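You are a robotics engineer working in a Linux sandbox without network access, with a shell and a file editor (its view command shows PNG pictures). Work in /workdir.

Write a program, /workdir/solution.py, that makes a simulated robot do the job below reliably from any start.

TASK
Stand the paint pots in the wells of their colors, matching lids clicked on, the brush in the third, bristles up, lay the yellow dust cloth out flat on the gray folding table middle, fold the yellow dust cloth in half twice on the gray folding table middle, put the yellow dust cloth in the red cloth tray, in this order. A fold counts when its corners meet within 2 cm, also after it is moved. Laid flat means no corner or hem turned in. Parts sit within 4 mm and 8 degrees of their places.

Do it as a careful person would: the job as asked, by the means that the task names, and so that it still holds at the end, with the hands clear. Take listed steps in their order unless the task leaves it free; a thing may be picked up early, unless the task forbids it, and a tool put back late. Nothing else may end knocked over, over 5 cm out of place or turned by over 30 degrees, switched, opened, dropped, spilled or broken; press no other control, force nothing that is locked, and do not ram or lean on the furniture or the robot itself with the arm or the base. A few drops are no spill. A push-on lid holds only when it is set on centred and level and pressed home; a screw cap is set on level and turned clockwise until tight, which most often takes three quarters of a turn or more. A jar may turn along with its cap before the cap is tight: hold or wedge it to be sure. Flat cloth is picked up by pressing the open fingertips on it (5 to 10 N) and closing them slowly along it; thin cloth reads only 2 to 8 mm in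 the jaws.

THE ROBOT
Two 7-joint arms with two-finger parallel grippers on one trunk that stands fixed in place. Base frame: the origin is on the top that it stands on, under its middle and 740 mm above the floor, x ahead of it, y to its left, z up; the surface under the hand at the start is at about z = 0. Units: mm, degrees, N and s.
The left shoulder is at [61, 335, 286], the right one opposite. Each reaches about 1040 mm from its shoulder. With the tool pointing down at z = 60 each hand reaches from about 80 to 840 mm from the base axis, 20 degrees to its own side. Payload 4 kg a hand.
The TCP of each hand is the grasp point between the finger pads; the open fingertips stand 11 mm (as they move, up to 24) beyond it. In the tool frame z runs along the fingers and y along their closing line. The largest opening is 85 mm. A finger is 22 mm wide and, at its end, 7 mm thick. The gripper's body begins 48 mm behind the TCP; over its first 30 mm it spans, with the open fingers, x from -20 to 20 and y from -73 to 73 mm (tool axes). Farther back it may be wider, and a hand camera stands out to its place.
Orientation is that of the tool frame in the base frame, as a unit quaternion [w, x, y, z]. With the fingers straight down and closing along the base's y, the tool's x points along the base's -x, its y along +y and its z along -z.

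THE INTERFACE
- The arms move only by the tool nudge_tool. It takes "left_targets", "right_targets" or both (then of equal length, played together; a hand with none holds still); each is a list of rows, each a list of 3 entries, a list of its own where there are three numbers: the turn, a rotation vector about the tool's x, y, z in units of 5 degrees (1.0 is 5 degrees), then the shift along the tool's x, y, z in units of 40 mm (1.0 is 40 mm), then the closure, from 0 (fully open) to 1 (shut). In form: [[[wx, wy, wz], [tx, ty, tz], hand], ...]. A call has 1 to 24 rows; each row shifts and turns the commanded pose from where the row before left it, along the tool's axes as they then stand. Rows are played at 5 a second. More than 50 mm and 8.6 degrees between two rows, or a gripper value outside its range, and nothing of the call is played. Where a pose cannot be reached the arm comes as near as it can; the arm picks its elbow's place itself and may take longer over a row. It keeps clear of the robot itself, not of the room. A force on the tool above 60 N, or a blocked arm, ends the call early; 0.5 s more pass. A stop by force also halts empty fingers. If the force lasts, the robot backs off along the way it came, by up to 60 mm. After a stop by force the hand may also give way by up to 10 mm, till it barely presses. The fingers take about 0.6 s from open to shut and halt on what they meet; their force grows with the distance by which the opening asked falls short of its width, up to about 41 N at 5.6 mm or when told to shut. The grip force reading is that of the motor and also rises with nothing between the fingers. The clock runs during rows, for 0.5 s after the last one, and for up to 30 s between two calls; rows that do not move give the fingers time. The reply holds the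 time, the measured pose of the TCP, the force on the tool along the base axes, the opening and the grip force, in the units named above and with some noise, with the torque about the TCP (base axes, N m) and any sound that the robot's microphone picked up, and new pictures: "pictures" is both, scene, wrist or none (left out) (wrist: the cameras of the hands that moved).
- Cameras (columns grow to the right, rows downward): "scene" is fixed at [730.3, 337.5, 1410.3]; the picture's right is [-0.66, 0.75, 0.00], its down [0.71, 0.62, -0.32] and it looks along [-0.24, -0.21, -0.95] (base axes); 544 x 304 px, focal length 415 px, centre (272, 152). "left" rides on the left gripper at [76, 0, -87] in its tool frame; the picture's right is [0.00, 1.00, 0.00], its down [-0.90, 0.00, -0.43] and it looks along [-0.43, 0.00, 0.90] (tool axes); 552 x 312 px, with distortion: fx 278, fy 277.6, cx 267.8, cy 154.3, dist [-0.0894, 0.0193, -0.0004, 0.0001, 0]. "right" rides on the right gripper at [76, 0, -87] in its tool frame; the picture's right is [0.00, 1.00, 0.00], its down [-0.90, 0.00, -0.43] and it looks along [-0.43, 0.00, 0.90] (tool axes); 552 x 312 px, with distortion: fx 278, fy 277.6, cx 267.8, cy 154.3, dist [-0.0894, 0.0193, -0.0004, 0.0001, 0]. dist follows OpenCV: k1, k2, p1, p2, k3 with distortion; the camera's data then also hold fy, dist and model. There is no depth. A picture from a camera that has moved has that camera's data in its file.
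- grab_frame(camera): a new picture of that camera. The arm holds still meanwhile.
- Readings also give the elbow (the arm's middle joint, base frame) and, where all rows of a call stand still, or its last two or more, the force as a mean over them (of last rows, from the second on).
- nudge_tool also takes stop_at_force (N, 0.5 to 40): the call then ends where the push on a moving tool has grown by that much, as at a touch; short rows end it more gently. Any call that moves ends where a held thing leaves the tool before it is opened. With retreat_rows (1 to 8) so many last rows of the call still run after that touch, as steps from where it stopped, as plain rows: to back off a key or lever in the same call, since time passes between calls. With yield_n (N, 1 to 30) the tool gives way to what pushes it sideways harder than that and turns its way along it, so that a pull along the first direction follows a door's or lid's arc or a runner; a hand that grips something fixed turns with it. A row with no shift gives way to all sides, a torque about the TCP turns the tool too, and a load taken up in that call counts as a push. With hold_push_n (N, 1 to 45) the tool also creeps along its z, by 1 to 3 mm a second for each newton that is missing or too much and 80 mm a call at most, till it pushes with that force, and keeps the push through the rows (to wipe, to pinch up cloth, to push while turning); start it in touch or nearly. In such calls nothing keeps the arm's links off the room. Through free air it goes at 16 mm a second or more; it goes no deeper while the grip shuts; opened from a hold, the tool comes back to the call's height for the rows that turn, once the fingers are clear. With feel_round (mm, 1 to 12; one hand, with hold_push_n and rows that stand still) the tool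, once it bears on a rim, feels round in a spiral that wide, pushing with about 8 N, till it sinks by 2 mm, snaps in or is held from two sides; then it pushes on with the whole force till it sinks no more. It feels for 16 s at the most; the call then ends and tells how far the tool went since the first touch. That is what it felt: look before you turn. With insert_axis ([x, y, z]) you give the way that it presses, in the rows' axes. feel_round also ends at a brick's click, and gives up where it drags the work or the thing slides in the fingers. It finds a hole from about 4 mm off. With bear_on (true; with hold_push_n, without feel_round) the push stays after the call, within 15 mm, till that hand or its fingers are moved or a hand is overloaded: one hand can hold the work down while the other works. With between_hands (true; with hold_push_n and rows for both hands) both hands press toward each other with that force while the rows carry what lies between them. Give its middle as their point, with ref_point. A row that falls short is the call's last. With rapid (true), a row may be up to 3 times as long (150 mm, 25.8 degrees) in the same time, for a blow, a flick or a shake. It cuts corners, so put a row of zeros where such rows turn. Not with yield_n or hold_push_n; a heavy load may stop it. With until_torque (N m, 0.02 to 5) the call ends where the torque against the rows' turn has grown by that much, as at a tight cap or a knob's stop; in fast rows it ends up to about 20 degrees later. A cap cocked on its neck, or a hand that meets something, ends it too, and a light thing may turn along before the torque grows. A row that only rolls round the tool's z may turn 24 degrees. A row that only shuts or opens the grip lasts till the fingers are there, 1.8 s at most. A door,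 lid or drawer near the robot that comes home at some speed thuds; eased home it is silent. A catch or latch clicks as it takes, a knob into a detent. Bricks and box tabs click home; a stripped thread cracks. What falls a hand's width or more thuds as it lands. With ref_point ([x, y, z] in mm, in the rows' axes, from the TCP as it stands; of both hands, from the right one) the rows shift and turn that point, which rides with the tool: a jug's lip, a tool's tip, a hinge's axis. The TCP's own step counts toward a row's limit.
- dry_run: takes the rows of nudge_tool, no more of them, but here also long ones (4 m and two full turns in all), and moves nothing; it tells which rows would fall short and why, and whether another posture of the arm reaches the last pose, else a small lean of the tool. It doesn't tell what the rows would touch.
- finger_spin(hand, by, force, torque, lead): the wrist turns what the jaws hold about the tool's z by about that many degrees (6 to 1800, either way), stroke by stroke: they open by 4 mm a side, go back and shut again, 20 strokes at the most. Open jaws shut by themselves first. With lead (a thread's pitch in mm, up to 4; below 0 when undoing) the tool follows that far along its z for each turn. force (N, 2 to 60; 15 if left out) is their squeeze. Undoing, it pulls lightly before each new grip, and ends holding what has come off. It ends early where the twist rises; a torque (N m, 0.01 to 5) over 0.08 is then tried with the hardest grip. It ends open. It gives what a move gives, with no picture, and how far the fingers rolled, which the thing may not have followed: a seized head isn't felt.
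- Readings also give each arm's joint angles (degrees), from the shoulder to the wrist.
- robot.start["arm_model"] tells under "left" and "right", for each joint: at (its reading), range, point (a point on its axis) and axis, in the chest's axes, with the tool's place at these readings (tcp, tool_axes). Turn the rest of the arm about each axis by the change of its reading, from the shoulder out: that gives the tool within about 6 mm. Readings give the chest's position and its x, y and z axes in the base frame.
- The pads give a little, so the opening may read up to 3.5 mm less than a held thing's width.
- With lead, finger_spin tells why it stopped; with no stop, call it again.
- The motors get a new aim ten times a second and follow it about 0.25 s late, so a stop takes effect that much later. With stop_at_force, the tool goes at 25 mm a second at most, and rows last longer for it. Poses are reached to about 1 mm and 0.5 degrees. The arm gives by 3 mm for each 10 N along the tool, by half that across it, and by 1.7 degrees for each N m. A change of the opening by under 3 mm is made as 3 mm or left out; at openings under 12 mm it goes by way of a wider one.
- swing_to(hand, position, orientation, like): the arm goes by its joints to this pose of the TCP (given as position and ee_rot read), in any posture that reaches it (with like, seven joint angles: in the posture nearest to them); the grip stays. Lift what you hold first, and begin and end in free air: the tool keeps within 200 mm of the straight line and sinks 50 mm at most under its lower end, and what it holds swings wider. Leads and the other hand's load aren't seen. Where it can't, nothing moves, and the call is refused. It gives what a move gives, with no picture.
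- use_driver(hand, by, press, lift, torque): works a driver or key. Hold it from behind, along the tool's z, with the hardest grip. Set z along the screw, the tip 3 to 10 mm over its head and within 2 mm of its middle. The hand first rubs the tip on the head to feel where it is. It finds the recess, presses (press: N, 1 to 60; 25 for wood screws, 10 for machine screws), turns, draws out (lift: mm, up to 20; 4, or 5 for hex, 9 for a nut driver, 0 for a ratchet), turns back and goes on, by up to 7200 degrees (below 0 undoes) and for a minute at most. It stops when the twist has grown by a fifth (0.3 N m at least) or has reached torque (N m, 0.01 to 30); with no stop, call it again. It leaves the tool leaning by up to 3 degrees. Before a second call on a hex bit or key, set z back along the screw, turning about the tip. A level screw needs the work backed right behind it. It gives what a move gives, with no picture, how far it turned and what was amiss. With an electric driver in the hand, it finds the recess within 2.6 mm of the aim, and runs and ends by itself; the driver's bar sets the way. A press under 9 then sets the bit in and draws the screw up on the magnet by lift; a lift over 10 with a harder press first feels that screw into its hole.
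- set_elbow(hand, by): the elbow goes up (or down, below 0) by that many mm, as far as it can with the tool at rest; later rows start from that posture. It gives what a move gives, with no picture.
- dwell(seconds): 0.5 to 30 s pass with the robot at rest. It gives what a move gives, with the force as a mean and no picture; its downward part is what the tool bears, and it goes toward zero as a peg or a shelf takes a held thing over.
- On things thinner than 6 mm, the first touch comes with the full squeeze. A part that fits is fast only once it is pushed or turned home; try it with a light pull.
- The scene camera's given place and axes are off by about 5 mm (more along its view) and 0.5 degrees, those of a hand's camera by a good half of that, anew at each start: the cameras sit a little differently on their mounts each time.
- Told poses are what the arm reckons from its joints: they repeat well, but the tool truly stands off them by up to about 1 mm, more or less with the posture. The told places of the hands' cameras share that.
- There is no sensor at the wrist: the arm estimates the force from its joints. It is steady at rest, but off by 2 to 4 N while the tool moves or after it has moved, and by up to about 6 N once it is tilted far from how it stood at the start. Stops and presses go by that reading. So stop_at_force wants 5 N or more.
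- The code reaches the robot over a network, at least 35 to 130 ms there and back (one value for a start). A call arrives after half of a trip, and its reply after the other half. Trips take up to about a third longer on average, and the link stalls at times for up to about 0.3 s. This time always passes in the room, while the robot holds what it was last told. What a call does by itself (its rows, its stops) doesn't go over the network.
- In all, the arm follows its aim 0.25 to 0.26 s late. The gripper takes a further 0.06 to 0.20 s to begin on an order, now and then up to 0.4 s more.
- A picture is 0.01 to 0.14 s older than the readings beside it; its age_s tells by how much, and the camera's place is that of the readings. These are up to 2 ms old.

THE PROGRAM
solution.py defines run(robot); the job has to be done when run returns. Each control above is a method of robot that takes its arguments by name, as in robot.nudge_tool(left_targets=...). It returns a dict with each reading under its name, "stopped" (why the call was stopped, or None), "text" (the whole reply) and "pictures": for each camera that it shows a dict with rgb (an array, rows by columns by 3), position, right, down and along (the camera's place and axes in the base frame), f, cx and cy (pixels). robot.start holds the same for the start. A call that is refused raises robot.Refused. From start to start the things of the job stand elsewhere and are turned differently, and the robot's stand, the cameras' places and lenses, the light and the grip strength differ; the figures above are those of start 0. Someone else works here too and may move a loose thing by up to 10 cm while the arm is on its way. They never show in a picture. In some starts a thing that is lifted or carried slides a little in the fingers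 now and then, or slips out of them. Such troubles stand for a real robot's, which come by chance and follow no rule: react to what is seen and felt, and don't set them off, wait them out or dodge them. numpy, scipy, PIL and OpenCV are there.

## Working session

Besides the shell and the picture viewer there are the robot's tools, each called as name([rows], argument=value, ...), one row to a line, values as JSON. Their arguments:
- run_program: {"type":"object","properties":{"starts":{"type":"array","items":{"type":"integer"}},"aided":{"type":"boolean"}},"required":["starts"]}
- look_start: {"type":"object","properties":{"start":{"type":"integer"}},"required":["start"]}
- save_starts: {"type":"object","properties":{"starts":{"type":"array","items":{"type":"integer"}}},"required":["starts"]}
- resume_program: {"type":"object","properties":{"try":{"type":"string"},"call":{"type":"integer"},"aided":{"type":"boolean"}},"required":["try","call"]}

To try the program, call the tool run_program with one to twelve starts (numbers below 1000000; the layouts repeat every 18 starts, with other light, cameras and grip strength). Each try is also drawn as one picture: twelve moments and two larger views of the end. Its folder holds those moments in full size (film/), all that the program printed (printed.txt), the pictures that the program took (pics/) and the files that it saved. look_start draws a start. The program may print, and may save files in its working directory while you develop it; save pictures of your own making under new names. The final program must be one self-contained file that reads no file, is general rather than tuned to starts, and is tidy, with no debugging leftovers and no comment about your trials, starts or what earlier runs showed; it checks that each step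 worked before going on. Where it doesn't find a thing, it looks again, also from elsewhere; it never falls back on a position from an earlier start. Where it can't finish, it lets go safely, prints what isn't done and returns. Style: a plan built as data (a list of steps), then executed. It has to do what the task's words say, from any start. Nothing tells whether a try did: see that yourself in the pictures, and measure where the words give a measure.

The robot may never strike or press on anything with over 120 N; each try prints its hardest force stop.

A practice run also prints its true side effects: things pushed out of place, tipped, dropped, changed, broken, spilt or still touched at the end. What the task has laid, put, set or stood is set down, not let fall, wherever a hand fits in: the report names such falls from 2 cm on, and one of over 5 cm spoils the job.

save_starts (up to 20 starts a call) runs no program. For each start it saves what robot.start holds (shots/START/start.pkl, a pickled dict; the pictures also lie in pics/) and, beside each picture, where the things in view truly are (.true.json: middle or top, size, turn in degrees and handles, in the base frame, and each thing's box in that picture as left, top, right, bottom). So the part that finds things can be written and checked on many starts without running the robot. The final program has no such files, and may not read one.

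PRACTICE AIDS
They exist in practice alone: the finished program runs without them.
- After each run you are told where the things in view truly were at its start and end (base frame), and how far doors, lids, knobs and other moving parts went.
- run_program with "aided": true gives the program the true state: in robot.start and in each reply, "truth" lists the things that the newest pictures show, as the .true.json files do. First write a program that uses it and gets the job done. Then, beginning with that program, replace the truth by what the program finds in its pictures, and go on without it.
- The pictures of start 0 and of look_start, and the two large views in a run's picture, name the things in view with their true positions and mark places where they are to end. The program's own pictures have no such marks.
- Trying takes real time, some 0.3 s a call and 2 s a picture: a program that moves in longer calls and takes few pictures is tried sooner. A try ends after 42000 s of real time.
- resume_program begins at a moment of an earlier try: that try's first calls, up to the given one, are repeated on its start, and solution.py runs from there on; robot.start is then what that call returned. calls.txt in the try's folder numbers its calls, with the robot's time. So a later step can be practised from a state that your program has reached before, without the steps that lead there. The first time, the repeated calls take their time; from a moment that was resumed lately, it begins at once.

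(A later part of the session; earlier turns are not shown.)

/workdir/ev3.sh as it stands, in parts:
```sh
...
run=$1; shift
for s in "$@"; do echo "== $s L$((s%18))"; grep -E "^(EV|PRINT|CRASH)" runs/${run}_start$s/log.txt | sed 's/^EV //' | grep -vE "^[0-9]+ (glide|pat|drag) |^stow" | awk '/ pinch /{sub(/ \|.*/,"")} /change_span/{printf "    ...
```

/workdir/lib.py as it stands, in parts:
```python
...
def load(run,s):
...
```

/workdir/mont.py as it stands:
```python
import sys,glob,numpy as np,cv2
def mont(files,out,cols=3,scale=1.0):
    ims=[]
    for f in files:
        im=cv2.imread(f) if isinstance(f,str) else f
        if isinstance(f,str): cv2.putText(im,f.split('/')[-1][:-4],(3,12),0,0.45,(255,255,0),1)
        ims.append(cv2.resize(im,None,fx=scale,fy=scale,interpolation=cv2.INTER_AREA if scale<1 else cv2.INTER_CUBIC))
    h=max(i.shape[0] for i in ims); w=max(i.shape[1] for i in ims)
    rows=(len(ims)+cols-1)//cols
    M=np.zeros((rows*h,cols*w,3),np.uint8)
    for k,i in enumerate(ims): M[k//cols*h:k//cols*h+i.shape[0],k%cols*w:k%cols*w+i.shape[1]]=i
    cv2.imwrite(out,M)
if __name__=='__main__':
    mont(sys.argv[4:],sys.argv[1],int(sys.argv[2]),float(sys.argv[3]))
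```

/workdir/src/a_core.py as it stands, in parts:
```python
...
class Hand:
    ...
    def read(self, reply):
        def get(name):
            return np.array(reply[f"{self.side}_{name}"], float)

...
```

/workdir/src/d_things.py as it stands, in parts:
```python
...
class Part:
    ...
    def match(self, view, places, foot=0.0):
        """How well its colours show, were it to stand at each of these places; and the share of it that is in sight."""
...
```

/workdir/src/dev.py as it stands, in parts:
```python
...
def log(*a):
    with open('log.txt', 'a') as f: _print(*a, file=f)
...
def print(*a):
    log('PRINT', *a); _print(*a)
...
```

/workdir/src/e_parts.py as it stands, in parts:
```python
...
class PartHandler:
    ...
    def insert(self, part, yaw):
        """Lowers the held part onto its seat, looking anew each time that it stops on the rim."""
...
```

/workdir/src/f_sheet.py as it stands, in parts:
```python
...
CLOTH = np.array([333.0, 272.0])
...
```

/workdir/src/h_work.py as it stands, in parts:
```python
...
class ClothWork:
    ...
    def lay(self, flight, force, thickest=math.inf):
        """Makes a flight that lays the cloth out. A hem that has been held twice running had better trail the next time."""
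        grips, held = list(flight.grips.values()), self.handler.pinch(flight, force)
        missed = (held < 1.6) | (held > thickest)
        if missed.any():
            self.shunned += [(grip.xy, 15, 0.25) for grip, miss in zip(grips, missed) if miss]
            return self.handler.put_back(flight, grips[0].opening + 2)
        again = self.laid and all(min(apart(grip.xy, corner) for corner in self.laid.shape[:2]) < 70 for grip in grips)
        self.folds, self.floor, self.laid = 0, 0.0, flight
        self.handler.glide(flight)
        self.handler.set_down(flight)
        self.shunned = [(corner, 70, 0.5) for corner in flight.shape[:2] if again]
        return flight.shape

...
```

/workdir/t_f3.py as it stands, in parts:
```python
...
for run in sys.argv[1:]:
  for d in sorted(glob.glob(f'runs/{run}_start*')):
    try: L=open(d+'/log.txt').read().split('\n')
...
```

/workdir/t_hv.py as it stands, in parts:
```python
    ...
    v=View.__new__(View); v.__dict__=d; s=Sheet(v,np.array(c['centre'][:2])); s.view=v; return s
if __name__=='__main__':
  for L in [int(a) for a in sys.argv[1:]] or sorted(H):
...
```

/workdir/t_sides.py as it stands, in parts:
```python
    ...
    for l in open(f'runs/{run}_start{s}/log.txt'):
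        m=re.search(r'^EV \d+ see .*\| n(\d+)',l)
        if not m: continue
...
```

View /workdir/v/a.png

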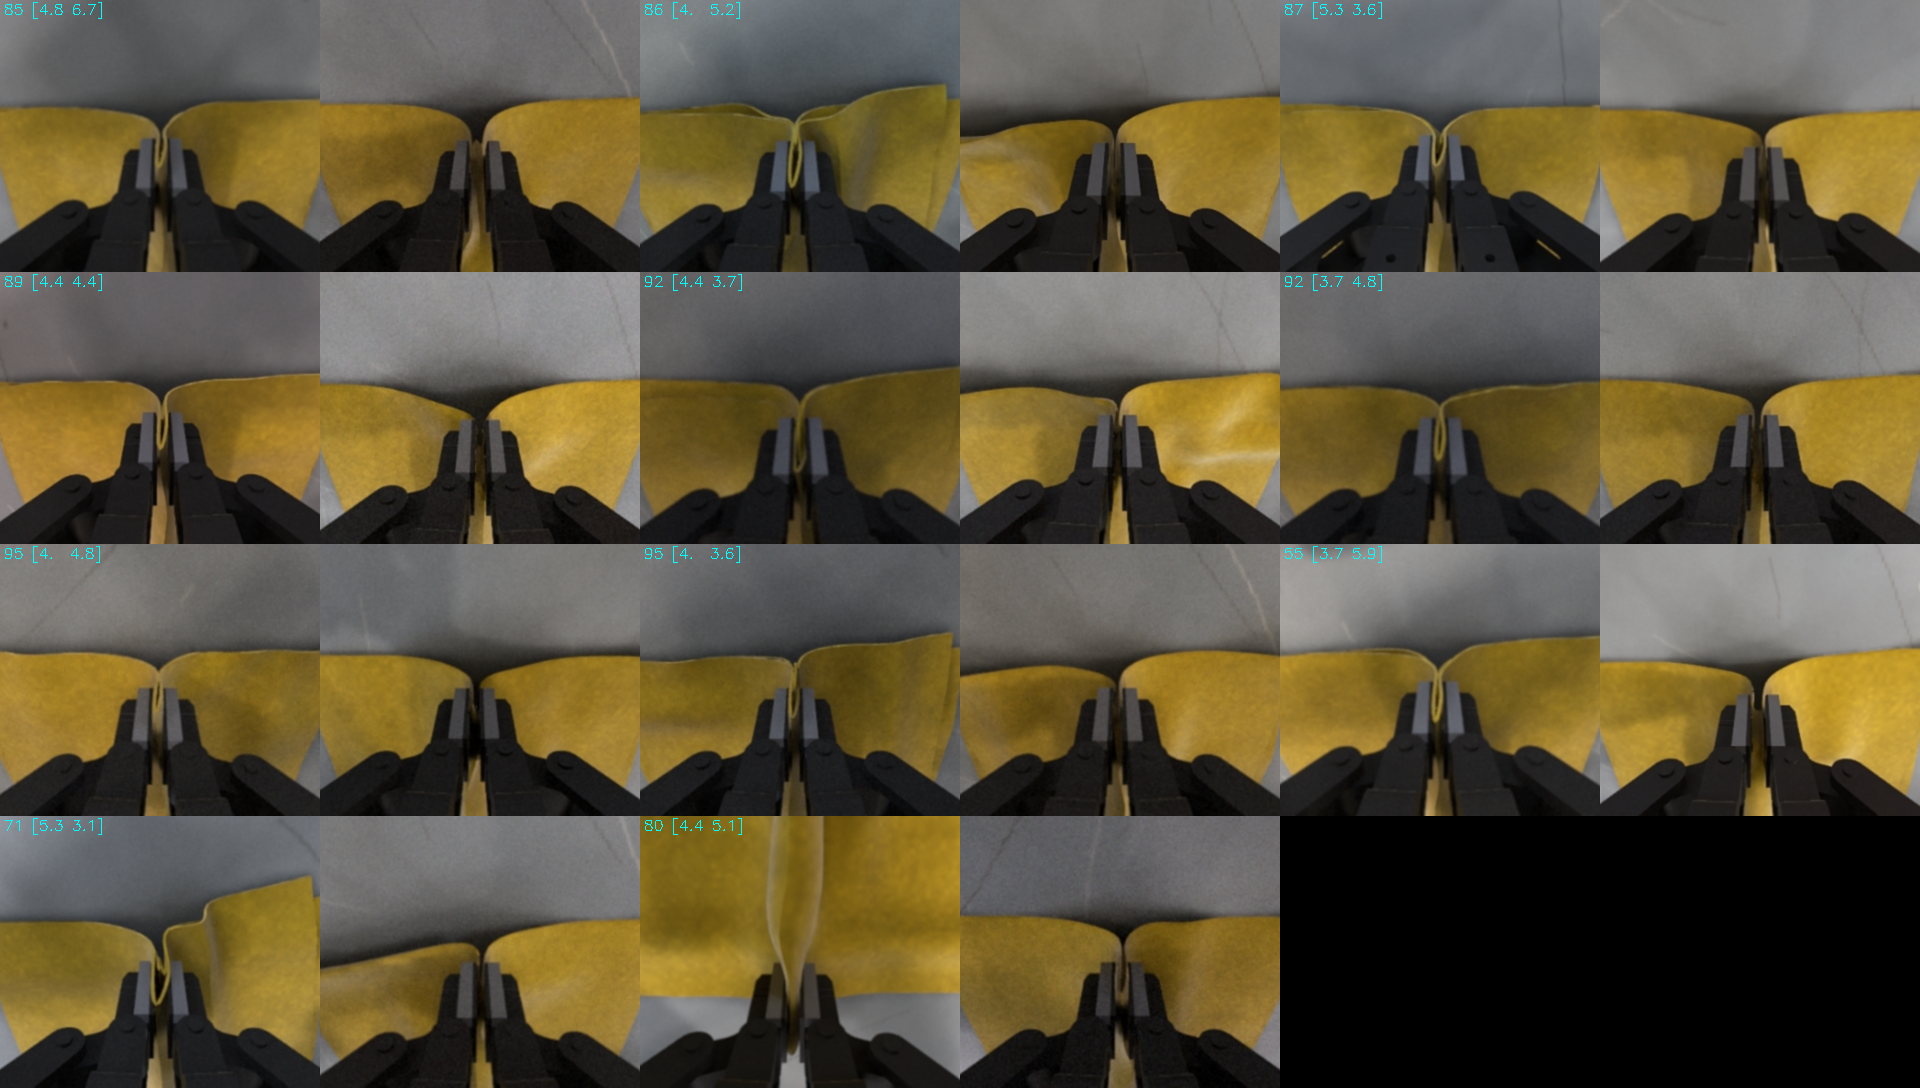

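```bash
cd /workdir && cat > /tmp/t_c.py <<'EOF'
import sys,re; sys.path.insert(0,'/workdir')
from lib import *
run=sys.argv[1]
for s in sys.argv[2:]:
    S=load(run,s); print('==',s)
    for sh in S:
        c=sh['truth'].get('yellow dust cloth')
        if not c or not (sh['tag']=='glide' or 'see' in sh['tag']) : continue
        C=np.array(c['own_corners']); d=lambda i,j:int(round(np.linalg.norm(C[i]-C[j])))
        print(sh['n'],'HANG' if sh['tag']=='glide' else 'lies', f'01:{d(0,1)} 23:{d(2,3)} 03:{d(0,3)} 12:{d(1,2)} 02:{d(0,2)} 13:{d(1,3)}', C[:,2].astype(int).tolist(), c['lies_open']) if d(0,2)>380 else None
EOF
python3 /tmp/t_c.py 027 83 89 93 96; cat t_zoom.py | head -20
```

```text
== 83
47 HANG 01:269 23:276 03:274 12:292 02:401 13:384 [1, 7, 22, 17] 0.85
48 lies 01:270 23:274 03:332 12:332 02:432 13:426 [1, 7, 2, 1] 0.98
49 lies 01:270 23:274 03:332 12:332 02:432 13:426 [1, 7, 2, 1] 0.98
52 HANG 01:270 23:279 03:289 12:296 02:405 13:397 [1, 7, 24, 16] 0.89
53 lies 01:272 23:277 03:334 12:334 02:433 13:432 [1, 8, 2, 1] 1.0
54 lies 01:272 23:277 03:334 12:334 02:433 13:432 [1, 8, 2, 1] 1.0
78 HANG 01:246 23:277 03:297 12:248 02:400 13:350 [20, 33, 2, 1] 0.82
79 lies 01:250 23:279 03:335 12:285 02:428 13:384 [1, 1, 2, 1] 0.95
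80 lies 01:250 23:279 03:335 12:285 02:428 13:384 [1, 1, 2, 1] 0.95
83 HANG 01:254 23:278 03:296 12:274 02:404 13:374 [1, 1, 20, 22] 0.89
84 lies 01:254 23:279 03:335 12:315 02:434 13:405 [1, 1, 1, 1] 1.0
85 lies 01:254 23:279 03:335 12:315 02:434 13:405 [1, 1, 1, 1] 1.0
86 lies 01:257 23:279 03:335 12:316 02:434 13:408 [1, 1, 1, 1] 1.0
87 lies 01:257 23:279 03:335 12:316 02:434 13:408 [1, 1, 1, 1] 1.0
90 HANG 01:256 23:276 03:298 12:277 02:404 13:377 [1, 1, 16, 18] 0.87
91 lies 01:256 23:275 03:334 12:316 02:434 13:404 [1, 1, 1, 1] 1.0
92 lies 01:256 23:275 03:334 12:316 02:434 13:404 [1, 1, 1, 1] 1.0
93 lies 01:258 23:275 03:334 12:316 02:434 13:406 [1, 1, 1, 1] 1.0
94 lies 01:258 23:275 03:334 12:316 02:434 13:406 [1, 1, 1, 1] 1.0
== 89
41 HANG 01:272 23:277 03:298 12:286 02:401 13:401 [1, 1, 20, 21] 0.88
42 lies 01:272 23:275 03:334 12:330 02:431 13:429 [1, 1, 1, 1] 1.0
43 lies 01:272 23:275 03:334 12:330 02:431 13:429 [1, 1, 1, 1] 1.0
77 HANG 01:258 23:262 03:295 12:292 02:394 13:390 [12, 1, 22, 42] 0.86
78 lies 01:253 23:251 03:309 12:332 02:422 13:392 [5, 1, 1, 22] 0.97
79 lies 01:253 23:251 03:309 12:332 02:422 13:392 [5, 1, 1, 22] 0.97
82 HANG 01:239 23:216 03:311 12:339 02:417 13:373 [1, 21, 16, 22] 0.85
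83 lies 01:276 23:252 03:312 12:338 02:437 13:398 [1, 1, 2, 22] 1.0
84 lies 01:276 23:252 03:312 12:338 02:437 13:398 [1, 1, 2, 22] 1.0
85 lies 01:276 23:252 03:312 12:338 02:437 13:398 [1, 1, 2, 22] 1.0
88 HANG 01:257 23:253 03:272 12:311 02:408 13:362 [22, 35, 2, 21] 0.89
89 lies 01:274 23:253 03:309 12:332 02:436 13:392 [1, 1, 2, 21] 1.0
90 lies 01:274 23:253 03:309 12:332 02:436 13:392 [1, 1, 2, 21] 1.0
93 HANG 01:279 23:252 03:264 12:294 02:405 13:362 [19, 21, 2, 21] 0.87
94 lies 01:272 23:253 03:306 12:337 02:434 13:394 [1, 2, 2, 21] 0.99
95 lies 01:272 23:253 03:306 12:337 02:434 13:394 [1, 2, 2, 21] 0.99
== 93
38 lies 01:198 23:227 03:332 12:307 02:391 13:376 [1, 1, 1, 1] 0.81
41 HANG 01:256 23:280 03:291 12:273 02:401 13:375 [1, 1, 14, 12] 0.89
42 lies 01:259 23:277 03:331 12:316 02:433 13:407 [1, 1, 1, 1] 1.0
43 lies 01:259 23:277 03:331 12:316 02:433 13:407 [1, 1, 1, 1] 1.0
46 HANG 01:267 23:278 03:291 12:274 02:404 13:380 [33, 7, 1, 1] 0.89
47 lies 01:259 23:279 03:303 12:321 02:417 13:407 [1, 1, 1, 1] 0.98
48 lies 01:259 23:279 03:303 12:321 02:417 13:407 [1, 1, 1, 1] 0.98
51 HANG 01:258 23:280 03:294 12:281 02:402 13:385 [1, 1, 28, 21] 0.9
52 lies 01:260 23:278 03:330 12:318 02:430 13:413 [1, 1, 1, 1] 1.0
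53 lies 01:260 23:278 03:330 12:318 02:430 13:413 [1, 1, 1, 1] 1.0
54 lies 01:260 23:278 03:331 12:318 02:430 13:412 [1, 1, 1, 1] 1.0
55 lies 01:260 23:278 03:331 12:318 02:430 13:412 [1, 1, 1, 1] 1.0
58 HANG 01:259 23:280 03:292 12:280 02:401 13:384 [1, 1, 26, 19] 0.87
59 lies 01:260 23:276 03:328 12:312 02:424 13:410 [1, 1, 1, 1] 1.0
60 lies 01:260 23:276 03:328 12:312 02:424 13:410 [1, 1, 1, 1] 1.0
61 lies 01:260 23:276 03:328 12:313 02:425 13:410 [1, 1, 1, 1] 1.0
62 lies 01:260 23:276 03:328 12:313 02:425 13:410 [1, 1, 1, 1] 1.0
65 HANG 01:273 23:276 03:289 12:251 02:406 13:362 [17, 11, 1, 1] 0.83
66 lies 01:257 23:276 03:335 12:257 02:433 13:355 [1, 2, 1, 1] 0.93
67 lies 01:257 23:276 03:335 12:257 02:433 13:355 [1, 2, 1, 1] 0.93
71 lies 01:252 23:224 03:336 12:261 02:403 13:355 [1, 1, 1, 1] 0.84
72 lies 01:252 23:224 03:336 12:261 02:403 13:355 [1, 1, 1, 1] 0.84
80 HANG 01:234 23:235 03:335 12:330 02:412 13:401 [16, 1, 1, 14] 0.86
81 lies 01:268 23:272 03:334 12:330 02:431 13:425 [1, 1, 1, 1] 0.99
82 lies 01:268 23:272 03:334 12:330 02:431 13:425 [1, 1, 1, 1] 0.99
83 lies 01:268 23:272 03:334 12:330 02:431 13:425 [1, 1, 1, 1] 0.99
== 96
44 HANG 01:229 23:256 03:298 12:217 02:387 13:310 [1, 1, 22, 17] 0.79
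45 lies 01:229 23:262 03:335 12:250 02:414 13:339 [1, 1, 1, 1] 0.91
48 HANG 01:241 23:277 03:299 12:242 02:391 13:352 [1, 1, 17, 16] 0.84
49 lies 01:252 23:273 03:336 12:298 02:432 13:388 [1, 1, 2, 1] 1.0
50 lies 01:252 23:273 03:336 12:298 02:432 13:388 [1, 1, 2, 1] 1.0
53 HANG 01:256 23:279 03:296 12:279 02:404 13:381 [1, 1, 22, 17] 0.89
54 lies 01:256 23:277 03:337 12:314 02:432 13:409 [1, 1, 1, 1] 1.0
55 lies 01:256 23:277 03:337 12:314 02:432 13:409 [1, 1, 1, 1] 1.0
58 HANG 01:256 23:280 03:296 12:279 02:405 13:380 [1, 1, 21, 17] 0.89
59 lies 01:256 23:279 03:334 12:316 02:432 13:409 [1, 1, 1, 1] 1.0
60 lies 01:256 23:279 03:334 12:316 02:432 13:409 [1, 1, 1, 1] 1.0
61 lies 01:256 23:279 03:334 12:316 02:432 13:409 [1, 1, 1, 1] 1.0
62 lies 01:256 23:279 03:334 12:316 02:432 13:409 [1, 1, 1, 1] 1.0
65 HANG 01:253 23:277 03:287 12:290 02:401 13:382 [18, 19, 3, 1] 0.86
66 lies 01:266 23:279 03:318 12:328 02:424 13:422 [1, 1, 3, 1] 0.98
67 lies 01:266 23:279 03:318 12:328 02:424 13:422 [1, 1, 3, 1] 0.98
70 HANG 01:270 23:277 03:292 12:289 02:395 13:403 [1, 1, 22, 18] 0.88
71 lies 01:272 23:276 03:330 12:319 02:422 13:427 [1, 1, 1, 1] 0.99
72 lies 01:272 23:276 03:330 12:319 02:422 13:427 [1, 1, 1, 1] 0.99
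75 HANG 01:259 23:280 03:294 12:279 02:403 13:382 [1, 1, 22, 16] 0.89
76 lies 01:259 23:277 03:332 12:313 02:428 13:410 [1, 1, 1, 1] 1.0
77 lies 01:259 23:277 03:332 12:313 02:428 13:410 [1, 1, 1, 1] 1.0
80 HANG 01:258 23:279 03:296 12:277 02:402 13:383 [1, 1, 22, 15] 0.89
81 lies 01:259 23:276 03:330 12:315 02:433 13:405 [1, 1, 5, 1] 1.0
82 lies 01:259 23:276 03:330 12:315 02:433 13:405 [1, 1, 5, 1] 1.0
83 lies 01:260 23:276 03:330 12:315 02:433 13:405 [1, 1, 5, 1] 1.0
84 lies 01:260 23:276 03:330 12:315 02:433 13:405 [1, 1, 5, 1] 1.0
87 HANG 01:258 23:279 03:295 12:280 02:404 13:383 [1, 1, 24, 17] 0.9
88 lies 01:259 23:278 03:332 12:320 02:434 13:410 [1, 1, 2, 1] 1.0
89 lies 01:259 23:278 03:332 12:320 02:434 13:410 [1, 1, 2, 1] 1.0
90 lies 01:259 23:278 03:332 12:320 02:434 13:410 [1, 1, 2, 1] 1.0
91 lies 01:259 23:278 03:332 12:320 02:434 13:410 [1, 1, 2, 1] 1.0
94 HANG 01:259 23:279 03:297 12:279 02:404 13:383 [1, 1, 21, 16] 0.9
"""t_zoom.py RUN cols start:n,.. -> the middle of raw shots, enlarged"""
import sys
from lib import *
run,cols=sys.argv[1],int(sys.argv[2]); ims=[]
for a in sys.argv[3:]:
    if '=' in a: run=a.split('=')[1]; continue
    s,ns=a.split(':'); S=load(run,s)
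    for n in ns.split(','):
        sh=S[int(n)]; rgb=sh['pic']['rgb'][105:215,178:358,::-1].astype('f4'); rgb=np.clip(255*(rgb/np.percentile(rgb,99))**.8,0,255).astype('u1')
        im=cv2.resize(rgb,None,fx=2.3,fy=2.3,interpolation=cv2.INTER_CUBIC)
        cv2.putText(im,f"{run} {s}:{sh['n']} {sh['camera'][0]} {sh['opening'].get(sh['camera'],'')}",(3,12),0,.45,(0,0,255),1); ims.append(im)
mont(ims,'v/a.png',cols)
```

```bash
cd /workdir && cat > t_lays.py <<'EOF'
"""t_lays.py RUN..: all two-hand lays with true corners"""
import sys,re,ast,glob,pickle
import numpy as np
rows=[]
for run in sys.argv[1:]:
  for d in sorted(glob.glob(f'runs/{run}_start*')):
    L=open(d+'/log.txt').read().split('\n'); C=None; cur=None; sheet=''
    for i,l in enumerate(L):
        m=re.match(r'SHOT (\d+) (.*) CLOTH (\[\[.*\]\]) open ([\d.]+) top ([\d.]+)',l)
        if m: C=np.array(ast.literal_eval(m[3])); n=int(m[1]); op=float(m[4]); top=float(m[5])
        m=re.match(r'EV (\d+) pinch \[([\d. ]+)\] (\w\w) o(\d+) (\d)@(\d+) (\d)@(\d+) span (\d+) cost (\d+) at \[ *(-?\d+) +(-?\d+)\] c(-?\d+)',l)
        if m: cur=dict(run=run,s=d.split('start')[1],t=int(m[1]),held=m[2].split(),hands=m[3],o=int(m[4]),k=(int(m[5]),int(m[7])),dist=(int(m[6]),int(m[8])),span=int(m[9]),cost=int(m[10]),at=(int(m[11]),int(m[12])),course=int(m[13]),before=seen,taut=0,left='')
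        if cur and 'put_back' in l and l.startswith('EV'): cur=None
        m=re.search(r'taut (\d+)',l)
        if m and cur: cur['taut']=int(m[1])
        if cur and l.startswith('EV left'): cur['left']='LEFT'
        if re.match(r'EV \d+ see',l) and C is not None:
            seen=dict(C=C,n=n,op=op,top=top,sheet=' '.join(l.split('|')[0].split()[3:]))
            if cur: cur['after']=seen; rows.append(cur); cur=None
pickle.dump(rows,open('lays.pk','wb'))
def sides(C,k):
    a,b=k; nb=lambda x,y:(2*x-y)%4; d=lambda i,j:np.linalg.norm((C[i]-C[j])[:2])
    nom=lambda i,j:273 if {i,j} in ({0,1},{2,3}) else 335
    return [int(round(d(i,j)-nom(i,j))) for i,j in ((a,b),(a,nb(a,b)),(b,nb(b,a)),(nb(a,b),nb(b,a)))]
if __name__=='__main__':
  good=[r for r in rows if (r['k'][0]-r['k'][1])%2 and max(r['dist'])<43 and min(r['dist'])>22]
  print(len(rows),len(good))
  for r in sorted(good,key=lambda r:(r['span']>280,r['course'],r['k'])):
    a=sides(r['after']['C'],r['k']); ok=min(a)>-9
    print(f"{r['run'][1:]}:{r['s']} n{r['after']['n']} {r['hands']} {r['k'][0]}{r['k'][1]} s{r['span']} t{r['taut']} c{r['course']} b{r['before']['op']:.2f} {'OK' if ok else a} z{r['after']['top']:.0f} {r['left']}".replace(', ',','))
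EOF
python3 t_lays.py 026 027 | paste - - | column -t -s$'\t'
```

```text
bash: column: command not found
```

```bash
cd /workdir && python3 t_lays.py 026 027 | paste - - | sed 's/\t/  || /'
```

```text
133 99  || 27:89 n90 lr 10 s243 t263 c-105 b1.00 [1,-3,-27,-20] z21 
26:71 n70 lr 12 s235 t255 c-105 b0.41 [-96,-131,-20,-151] z47   || 27:83 n49 lr 23 s243 t255 c-105 b0.44 OK z11 
27:93 n53 lr 23 s243 t259 c-105 b0.98 [5,-17,-5,-13] z6   || 26:75 n50 lr 23 s243 t251 c-90 b0.87 OK z9 
27:85 n77 lr 23 s243 t227 c-90 b0.64 [-58,-32,-1,-8] z16   || 27:93 n60 lr 23 s243 t263 c-90 b1.00 [3,-23,-7,-13] z10 
27:95 n75 lr 32 s235 t255 c-90 b0.49 [-59,-85,-320,-3] z25   || 27:83 n80 rl 01 s191 t191 c-60 b0.44 [-23,0,-50,6] z17 
27:95 n80 lr 01 s243 t263 c-60 b0.45 [3,-58,-313,-40] z24   || 26:56 n53 rl 23 s225 t229 c-60 b1.00 [-26,-3,-19,1] z16 
26:71 n44 rl 23 s243 t263 c-60 b0.34 [1,-58,-4,0] z27   || 27:89 n43 rl 23 s243 t255 c-60 b0.34 OK z8 
27:90 n53 lr 23 s243 t263 c-60 b0.99 OK z6   || 27:95 n45 rl 23 s185 t205 c-60 b0.26 [-30,-51,-63,-82] z37 
26:55 n75 rl 01 s225 t220 c-45 b0.47 OK z14   || 26:75 n85 rl 01 s243 t255 c-45 b0.85 [3,-41,3,4] z17 
27:86 n49 rl 01 s243 t259 c-45 b0.97 OK z7   || 27:90 n84 rl 01 s243 t259 c-45 b0.84 OK z9 
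27:89 n95 rl 10 s243 t255 c-45 b1.00 [-1,2,-30,-21] z21   || 26:55 n39 rl 23 s243 t251 c-45 b0.32 OK z7 
26:56 n40 rl 23 s243 t259 c-45 b0.36 OK z7   || 26:56 n47 rl 23 s243 t263 c-45 b1.00 OK z6 
26:68 n41 rl 23 s225 t217 c-45 b0.36 OK z9   || 26:71 n79 rl 23 s243 t263 c-45 b0.83 [1,-24,-1,-23] z13 LEFT
26:72 n88 rl 23 s243 t196 c-45 b0.33 [-63,-19,2,2] z26   || 26:72 n92 rl 23 s191 t182 c-45 b0.93 [-63,-10,2,2] z23 
26:72 n97 rl 23 s191 t178 c-45 b0.93 [-90,-22,1,2] z29   || 26:72 n102 rl 23 s243 t206 c-45 b0.94 [-86,-27,2,2] z20 
26:72 n107 rl 23 s243 t211 c-45 b0.94 [-86,-25,-4,3] z20   || 26:72 n112 rl 23 s243 t227 c-45 b0.93 [-88,-25,3,3] z20 
26:72 n116 rl 23 s243 t210 c-45 b0.94 [-89,-38,2,3] z25   || 26:73 n37 rl 23 s243 t231 c-45 b0.32 [-15,-7,-1,-1] z18 
26:74 n39 rl 23 s243 t247 c-45 b0.36 OK z6   || 26:79 n37 rl 23 s173 t140 c-45 b0.29 [-57,-219,-63,-48] z40 
26:79 n51 rl 23 s243 t263 c-45 b0.87 [5,-16,-3,-17] z8   || 26:79 n58 rl 23 s243 t259 c-45 b1.00 [5,-14,0,-16] z7 
26:79 n65 rl 23 s243 t263 c-45 b1.00 [5,-13,2,-14] z6   || 26:79 n72 rl 23 s243 t263 c-45 b1.00 [5,-15,2,-15] z6 
26:80 n41 rl 23 s243 t196 c-45 b0.28 [-54,-6,-15,-32] z31   || 26:80 n51 rl 23 s243 t259 c-45 b0.99 OK z7 
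27:87 n38 rl 23 s243 t227 c-45 b0.29 [-17,-50,-33,-38] z36   || 27:87 n43 rl 23 s243 t247 c-45 b0.80 OK z8 
27:90 n38 rl 23 s243 t263 c-45 b0.33 [-80,-19,-208,-199] z37 LEFT  || 27:90 n43 rl 23 s243 t235 c-45 b0.45 [-83,-18,-123,3] z25 
27:91 n203 rl 23 s243 t251 c-45 b0.32 OK z7   || 27:92 n38 rl 23 s243 t259 c-45 b0.36 OK z5 
27:93 n43 rl 23 s243 t255 c-45 b0.81 [4,-19,-4,-14] z9   || 27:94 n51 rl 23 s243 t259 c-45 b0.84 OK z8 
27:94 n75 rl 23 s243 t251 c-45 b0.98 [3,-18,1,0] z13   || 27:94 n79 rl 23 s243 t259 c-45 b0.98 OK z9 
27:96 n45 rl 23 s243 t231 c-45 b0.28 [-11,-85,0,-44] z23   || 27:96 n50 rl 23 s243 t253 c-45 b0.91 [0,-37,1,-21] z12 
27:96 n55 rl 23 s243 t263 c-45 b1.00 [4,-21,2,-17] z8   || 27:96 n60 rl 23 s243 t259 c-45 b1.00 [6,-19,-1,-17] z7 
27:96 n72 rl 23 s243 t259 c-45 b0.98 [3,-16,-5,-1] z12   || 27:96 n77 rl 23 s243 t263 c-45 b0.99 [4,-22,-3,-14] z10 
27:96 n82 rl 23 s243 t263 c-45 b1.00 [3,-20,-5,-14] z9   || 27:96 n89 rl 23 s243 t259 c-45 b1.00 [5,-15,-3,-14] z7 
27:90 n74 rl 30 s243 t263 c-45 b0.88 [-80,-14,-29,-1] z29   || 26:55 n46 rl 23 s243 t259 c-30 b1.00 OK z7 
26:73 n42 rl 23 s243 t259 c-30 b0.97 OK z8   || 27:83 n54 rl 23 s243 t263 c-30 b0.98 OK z9 
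26:74 n69 lr 01 s243 t255 c30 b0.77 OK z8   || 27:85 n88 rl 01 s243 t255 c30 b0.98 OK z7 
27:86 n83 lr 10 s235 t255 c60 b0.50 OK z7   || 26:75 n80 rl 12 s243 t263 c60 b0.51 [-45,-4,1,-25] z30 
27:95 n50 rl 30 s243 t263 c60 b0.69 [-48,-31,-13,-16] z31   || 27:95 n55 rl 30 s243 t263 c60 b0.86 [-40,-27,-19,-13] z33 
26:56 n58 lr 01 s243 t259 c75 b0.96 OK z9   || 26:71 n49 lr 01 s243 t251 c75 b0.92 OK z8 
26:73 n73 lr 01 s225 t223 c75 b0.57 [-13,-2,1,1] z12   || 26:68 n67 lr 10 s225 t227 c75 b0.68 [-4,-14,-10,-2] z11 
26:79 n46 lr 30 s224 t244 c75 b0.81 [-43,2,-77,-12] z18   || 27:89 n79 lr 32 s191 t211 c75 b0.55 [-22,-27,-3,-20] z22 
26:80 n46 lr 01 s243 t239 c90 b0.81 [-2,-13,-1,2] z13   || 27:90 n48 lr 01 s225 t241 c90 b0.83 [1,-8,0,-11] z11 
27:93 n48 lr 01 s243 t247 c90 b1.00 [-14,-32,-14,6] z17   || 27:93 n67 lr 01 s243 t263 c90 b1.00 [-16,0,-78,3] z26 
27:94 n84 lr 01 s243 t243 c90 b1.00 OK z6   || 27:96 n67 lr 01 s243 t243 c90 b1.00 [-7,-17,-7,6] z12 
27:93 n77 lr 12 s243 t263 c90 b0.84 [-66,-105,-49,-8] z35   || 27:83 n85 lr 23 s243 t255 c90 b0.95 [6,-20,0,-19] z9 
27:83 n92 lr 23 s243 t263 c90 b1.00 [2,-19,-1,-17] z8   || 26:79 n41 lr 30 s243 t263 c90 b0.61 [-65,-36,-60,-13] z35 
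26:76 n44 lr 01 s243 t255 c105 b0.76 OK z10   || 26:76 n49 lr 01 s243 t255 c105 b1.00 OK z7 
27:86 n44 lr 23 s243 t243 c105 b0.48 [-2,-28,-2,-3] z14   || 26:76 n72 lr 30 s286 t290 c-105 b0.61 OK z11 
27:95 n60 rl 12 s304 t312 c-75 b0.85 OK z10   || 27:92 n63 lr 30 s304 t310 c-60 b0.62 [-6,0,-1,-11] z11 
27:86 n69 rl 12 s304 t321 c-45 b0.96 OK z7   || 27:85 n83 rl 30 s304 t316 c-45 b0.95 [4,-18,0,-13] z21 
27:93 n83 rl 30 s304 t324 c-45 b0.73 OK z12   || 27:94 n70 rl 30 s304 t314 c-30 b0.61 [-2,3,-13,1] z12 
27:95 n84 lr 30 s304 t320 c90 b0.48 OK z9   || 26:68 n57 lr 12 s304 t324 c120 b0.41 [1,-11,-147,-27] z26 
27:89 n85 lr 21 s304 t323 c135 b0.97 [3,-21,3,-24] z22   || 26:88 n81 lr 30 s304 t320 c135 b0.59 [-8,-5,-3,-10] z11 
```

```bash
cd /workdir && grep -nE "^\[|PRINT|TEXT" runs/027_start91/log.txt | awk 'NR>=7 && NR<=52' | cut -c1-210; sed -n 140,376p src/e_parts.py
```

```text
16:[14.4] look<survey<execute rows 1 real 2  
19:[17.8] go<travel<look rows 12 real 6  
21:[19.0] ELBOW  left [ -4.  47. -22.  74.  -5.  61.  91.] -> [  2.  45. -11.  74. -14.  62.  97.]
22:[19.9] look<calibrate<survey rows 1 real 2  
25:[23.3] go<travel<look rows 13 real 6  
27:[24.1] look<calibrate<survey rows 1 real 2  
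30:[28.5] go<travel<look rows 13 real 10  
32:[31.0] ELBOW  left [ 56.  60.  61.  65. -30.  78. -86.] -> [  35.   50.    9.   64.   13.   74. -113.]
33:[31.9] look<calibrate<survey rows 1 real 2  
36:[34.8] go<travel<look rows 10 real 5  
38:[35.6] look<calibrate<survey rows 1 real 2  
41:[38.9] go<travel<pick rows 3 real 7  
43:[40.1] ELBOW  left [ -1.  39. -19.  88.  15.  55. -26.] -> [  4.  38. -10.  89.   8.  54. -21.]
45:[42.0] pick<fit_in<execute rows 2 real 4  
48:[43.6] travel<pick<fit_in rows 2 real 3  
50:[44.9] go<travel<pick rows 3 real 3  
53:[46.1] pick<fit_in<execute rows 2 real 3  
56:[47.1] pick<fit_in<execute rows 1 real 2  
58:[49.1] pick<fit_in<execute rows 7 real 4 {'stop_at_force': 12} 
61:[51.2] pick<fit_in<execute rows 4 real 6  
63:[53.8] move<carry<insert rows 10 real 8  stopped in row 10 (left hand): the held thing left the tool; the commanded pose is now the measured one
65:PRINT cream pot: the cream pot slipped from the fingers
66:[55.0] release<fit_in<execute rows 3 real 3  
68:[56.4] release<fit_in<execute rows 4 real 4  
70:[58.1] go<travel<look rows 4 real 4  
72:[58.9] look<seek<recover rows 1 real 2  
75:[61.2] go<travel<look rows 7 real 5  
77:[62.0] look<seek<recover rows 1 real 2  
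80:[64.6] go<travel<look rows 4 real 5  
82:[66.2] look<seek<recover rows 1 real 4  
85:[69.6] go<travel<look rows 7 real 8  
87:[71.1] look<seek<recover rows 1 real 4  
90:[74.1] go<travel<look rows 10 real 6  
92:[75.0] look<seek<recover rows 1 real 1  
95:[78.2] go<travel<look rows 7 real 7  
97:[79.8] look<seek<recover rows 1 real 3  
100:[83.5] go<travel<look rows 10 real 7  
102:[85.0] look<seek<recover rows 1 real 3  
105:[87.8] go<travel<look rows 9 real 6  
107:[88.6] look<seek<recover rows 1 real 2  
110:[92.3] go<travel<look rows 10 real 8  
112:[93.9] look<seek<recover rows 1 real 3  
115:[98.2] go<travel<look rows 13 real 10  
117:[99.8] look<seek<recover rows 1 real 3  
120:[102.2] go<travel<look rows 7 real 5  
122:[103.0] look<seek<recover rows 1 real 2  

# ---------------------------------------------------------------- handling pots, lids and the brush

class PartHandler:
    """The left hand's work with things that stand."""

    def __init__(self, scene):
        self.scene, self.body, self.hand = scene, scene.body, scene.hand
        self.grasp = None                                   # the held part's foot and axis, in the tool's axes

    @staticmethod
    def held_at(part, xy, foot, yaw, lean, room=0.0):
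        """The hand's pose when the part stands so in its fingers, which are open by some room."""
        p = tip_pose(xy, foot + part.GRIP + 11 * math.sin(math.radians(abs(lean))), yaw, heading(yaw) * lean, part.WIDTH)
        return moved(p, heading(yaw) * math.tan(math.radians(lean)) * min(12.0, (part.HEIGHT - part.GRIP) / 2),
                     opening=min(FULL_OPEN, part.WIDTH + room))

    def seat(self, part):
        """Where a part belongs: the place, the height of the rim that it has to pass, and that of its underside."""
        holder = self.scene.holder
        if isinstance(part, Lid):
            return self.pot_of(part).xy, holder.FLOOR + Pot.HEIGHT, holder.FLOOR + Pot.HEIGHT - Lid.DEPTH
        return holder.well(part.colour), holder.TOP, holder.FLOOR

    def pot_of(self, lid):
        return self.scene.parts[f"{lid.colour} pot"]

    def others(self, part):
        return self.scene.blocks([part, self.pot_of(part)] if isinstance(part, Lid) else [part])

    def holds(self, part):
        """The cheapest way to hold a part from where it stands to its seat: two headings and a lean."""
        hand, leans, row = self.hand, (0, -7, 7, -14, 14, -22, 22, -30, 30), self.scene.holder.yaw
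        goal, _, floor = self.seat(part)
        picks = hand.outward(part.xy) + np.arange(-135, 136, 15)
        places = np.array([yaw + turn for yaw in hand.yaws(goal, row) for turn in (0, -20, 20)])
        costs = []
        for xy, foot, yaws, room, back in ((part.xy, part.foot, picks, 26, 0), (goal, floor, places, 14, 45)):
            lows = [self.held_at(part, xy, foot, yaw, lean, room) for lean in leans for yaw in yaws]
            ways = [[moved(low, -heading(low[3]) * back, 110 - back), moved(low, dz=25), low] for low in lows]
            costs.append(Rehearsal(hand, ways, [self.body.table] + self.others(part), steps=1).cost.reshape(len(leans), -1))
        total = costs[0][:, :, None] + costs[1][:, None] + (np.array(leans)[:, None, None] / 7) ** 2 \
            + ((picks[:, None] - places) / 120) ** 2 + ((picks[:, None] - hand.aim[3]) / 150) ** 2 \
            + (wrap(places - row) / 25) ** 2
        lean, pick, place = np.unravel_index(np.argmin(total), total.shape)
        if total.min() >= FORBIDDEN:
            raise Trouble(f"no way to hold the {part.name}")
        return picks[pick], places[place], leans[lean]

    def still_there(self, part, within):
        """Measures a part that stands under the hand; tells whether it was near where it was thought to be."""
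        view, was = self.scene.shoot(), part.xy
        place, share = part.fit(view, part.place)
        if share < 0.55 and self.scene.assign([part], [view], was, 140, part.foot):
            place, share = part.fit(view, part.place)
        if share < 0.45:
            raise Trouble(f"the {part.name} is not where it was")
        part.xy = place[:2]
        return apart(part.xy, was) < within

    def pick(self, part):
        """Closes the fingers on a part; gives the heading with which to set it down."""
        body, hand = self.body, self.hand
        for _ in range(4):
            yaw, end_yaw, lean = self.holds(part)

            def low(room=26):
                return self.held_at(part, part.xy, part.foot, yaw, lean, room)

            body.travel({hand: moved(low(FULL_OPEN), dz=max(105, part.HEIGHT + 35) - part.GRIP)})
            if not self.still_there(part, 12):
                continue
            body.play(Path(hand).to(moved(low(), dz=part.HEIGHT - part.GRIP + 14)).wait(1))
            if not self.still_there(part, 8):
                continue
            body.play(Path(hand).to(moved(low(), dz=part.HEIGHT - part.GRIP + 6)))
            if body.play(Path(hand).to(low(), speed=25), stop_at_force=12) or not self.still_there(part, 3):
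                body.play(Path(hand).up(part.HEIGHT + 20, speed=120))
                continue
            body.play(Path(hand).grip(part.WIDTH - part.SQUEEZE, 2).wait(2))
            if abs(hand.opening - part.WIDTH) > 3:
                raise Trouble(f"the fingers missed the {part.name}")
            self.note_grasp(part.place)
            return end_yaw
        raise Trouble(f"the {part.name} could not be reached")

    def note_grasp(self, place):
        upward = Rotation.from_rotvec(place[3:], degrees=True).apply((0, 0, 1))
        self.grasp = np.array([place[:3] - self.hand.pose[:3], upward]) @ axes_of(self.hand.pose)

    def held_place(self):
        foot, upward = self.grasp @ axes_of(self.hand.pose).T
        tilt = unit(np.cross((0, 0, 1), upward)) * math.degrees(math.acos(min(1.0, upward[2])))
        return np.r_[self.hand.pose[:3] + foot, tilt]

    def upright_at(self, xy, foot, yaw):
        """The pose with this heading in which the held part stands upright at a place."""
        axes = Rotation.from_rotvec(-self.held_place()[3:], degrees=True).as_matrix() @ axes_of(self.hand.pose)
        turn = yaw - pose_of(np.zeros(3), axes, yaw, 0)[3]
        axes = Rotation.from_rotvec((0, 0, turn), degrees=True).as_matrix() @ axes
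        return pose_of(np.r_[xy, foot] - axes @ self.grasp[0], axes, yaw, self.hand.aim[6])

    def carry(self, part, hover, foot):
        """Takes the held part, low and round the other things, to a pose in which its underside is this high."""
        start, ways, extra = self.hand.aim, [], []
        side, lifted = np.r_[unit(across(hover - start)), np.zeros(5)], self.held_place()[2] + 20
        for low, bow in itertools.product((24, 52, 88, 124), (0, -50, 50, -100, 100, -160, 160)):
            keys = start + np.outer([0, 0, 0.35, 0.7, 1, 1], hover - start) + np.outer([0, 0, bow, bow, 0, 0], side)
            keys[1:5, 2] = hover[2] - foot + np.maximum(low, [lifted, lifted, foot, foot])
            ways.append(keys), extra.append(low / 30 + abs(bow) / 80)
        ways, others = np.array(ways), np.array(self.scene.blocks([part]))
        steps = ways[:, 1:-1, None] + np.diff(ways[:, 1:], axis=1)[:, :, None] * np.linspace(0, 1, 9)[:, None]
        steps = steps.reshape(len(ways), -1, 7)
        above = steps[..., 2:3] - hover[2] + foot - others[:, 5]
        room = np.maximum(plan_gap(steps, others) - part.WIDTH / 2, above * 0.7)
        cost = Rehearsal(self.hand, ways, [self.body.table, *others], from_here=True).cost + extra \
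            + 3 * squeeze(room.min((1, 2)), 6, 20)
        way = ways[np.argmin(cost) if cost.min() < FORBIDDEN else -7]
        self.move(part, Path(self.hand).to(way[1], speed=90).through([way[2:]], 130).wait(1))

    def move(self, part, path):
        if self.body.play(path) or self.hand.opening < part.WIDTH - 3:
            part.xy, part.foot = self.hand.pose[:2], 0.0
            raise Trouble(f"the {part.name} slipped from the fingers")

    def sight(self, part):
        """Measures, in one picture, how the part lies in the fingers and where its seat is; tells whether the seat showed."""
        scene, axes = self.scene, axes_of(self.hand.pose)
        view, was = scene.shoot(), self.held_place()
        slides = [np.r_[axes[:, i] * size, 0, 0, 0] for i, size in enumerate((4, 0.3, 4))]
        place, share = part.fit(view, was, np.array(slides[::2] + [slides[1], np.r_[0, 0, 0, axes[:, 1] * 2]]), search=(3, 5.4))
        if share > 0.45:
            change = place - was
            change[3:] *= np.linalg.norm(change[3:]) > 2.5
            self.note_grasp(was + change * (0.5 if np.linalg.norm(change) < 2 else 1))
        seen = scene.follow_holder(view)
        if isinstance(part, Lid):
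            pot = self.pot_of(part)
            place, share = pot.fit(view, pot.place, hidden=scene.holder.TOP - scene.holder.FLOOR)
            seen = share > 0.5
            pot.xy = place[:2] if seen else pot.xy
        return seen

    def insert(self, part, yaw):
        """Lowers the held part onto its seat, looking anew each time that it stops on the rim."""
        body, hand = self.body, self.hand
        for offset in ((0, 0), (0, 0), (0, 0), (1.2, 0), (-1.2, 0), (0, 1.2), (0, -1.2)):
            goal, rim, floor = self.seat(part)
            self.carry(part, self.upright_at(goal - heading(yaw) * (part.WIDTH / 2 + 20), rim + 30, yaw), rim + 30)
            if not self.sight(part):
                self.move(part, Path(hand).up(130).wait(1))
                self.sight(part)
                continue
            if apart(goal, self.seat(part)[0]) > 10:
                continue
            goal = self.seat(part)[0] + offset
            self.move(part, Path(hand).to(self.upright_at(goal, rim + 22, yaw), speed=110)
                      .to(self.upright_at(goal, rim + 5, yaw), speed=70).wait(1))
            body.heard = ""
            for _ in range(2):
                body.play(Path(hand).to(self.upright_at(goal, floor - 4, yaw), speed=20), stop_at_force=6)
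                body.play(Path(hand).wait(1))
                if self.held_place()[2] < floor + (rim - floor) * 0.55 or "snap" in body.heard:
                    return
                if self.held_place()[2] < rim + 1.5:
                    break
            self.move(part, Path(hand).up(14, speed=70))
        raise Trouble(f"the {part.name} does not go into its place")

    def release(self, part):
        self.body.play(Path(self.hand).grip(part.WIDTH + 14, 2).wait(1))
        self.body.play(Path(self.hand).up(max(60, part.HEIGHT - part.GRIP + 20), speed=120).wait(1))
        self.grasp = None

    def click_home(self, lid):
        """Presses on the middle of a lid, harder and harder, till it snaps."""
        body, hand = self.body, self.hand
        top = tip_pose(lid.xy, lid.foot + lid.HEIGHT + 7, hand.aim[3], hand.aim[4:6])
        body.play(Path(hand).grip(0, 2).to(top, speed=120))
        body.play(Path(hand).up(-14, speed=20), stop_at_force=8)
        for force in (20, 33, 45):
            if "snap" not in body.heard:
                body.play(Path(hand).wait(8), hold_push_n=force)
        if "snap" not in body.heard:
            body.play(Path(hand).up(-2.5, rows=4).wait(2))
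        body.play(Path(hand).up(20, speed=50).up(45).grip(lid.WIDTH + 14, 2))
        return "snap" in body.heard

    def sits(self, part):
        """Whether a picture shows the part on its seat."""
        view = self.scene.shoot()
        place, share = part.fit(view, part.place, hidden=self.scene.holder.TOP - part.foot)
        self.scene.follow_holder(view)
        return share > 0.4 and apart(place, self.scene.holder.well(part.colour)) < 3.5

    def put_down(self, part):
        """Stands a part that is still held on a free spot of the table."""
        spots = self.scene.holder.xy + np.mgrid[-200:61:20, 100:301:20].reshape(2, -1).T
        spot = spots[np.argmax(np.minimum(plan_gap(spots, np.array(self.scene.blocks([part]))).min(1), 80))]
        self.carry(part, self.upright_at(spot, 30, self.hand.aim[3]), 30)
        self.body.play(Path(self.hand).up(-45, speed=25), stop_at_force=6)
        part.xy, part.foot = spot, 0.0

    def fit_in(self, name):
        """Takes a part to its seat; raises Trouble where several tries have failed."""
        scene, hand, part = self.scene, self.hand, self.scene.parts[name]
        if isinstance(part, Lid) and self.pot_of(part) not in scene.seated:
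            raise Trouble("its pot is not in the well")
        for attempt in range(5):
            try:
                if attempt or part.xy is None:
                    self.recover(part)
                self.insert(part, self.pick(part))
                part.xy, _, part.foot = self.seat(part)
                self.release(part)
                if isinstance(part, Lid) and "snap" not in self.body.heard and not self.click_home(part):
                    raise Trouble("the lid did not click")
                if not self.sits(part):
                    raise Trouble(f"the {name} does not sit in its place")
                scene.seated.append(part)
                return
            except Trouble as trouble:
                print(f"{name}: {trouble}")
                if self.grasp is not None and hand.opening > part.WIDTH - 2.5:
                    with contextlib.suppress(Trouble):
                        self.put_down(part)
                self.release(part)
        raise Trouble("all tries failed")

    def recover(self, part):
        """Finds a part again, on its seat or elsewhere."""
        if part.xy is not None and part.foot > 1:
            view = self.scene.look(part.xy, 240)
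            self.scene.follow_holder(view)
            if part.fit(view, part.place, hidden=self.scene.holder.TOP - part.foot)[1] > 0.55:
                return
        self.scene.seek(part)
```

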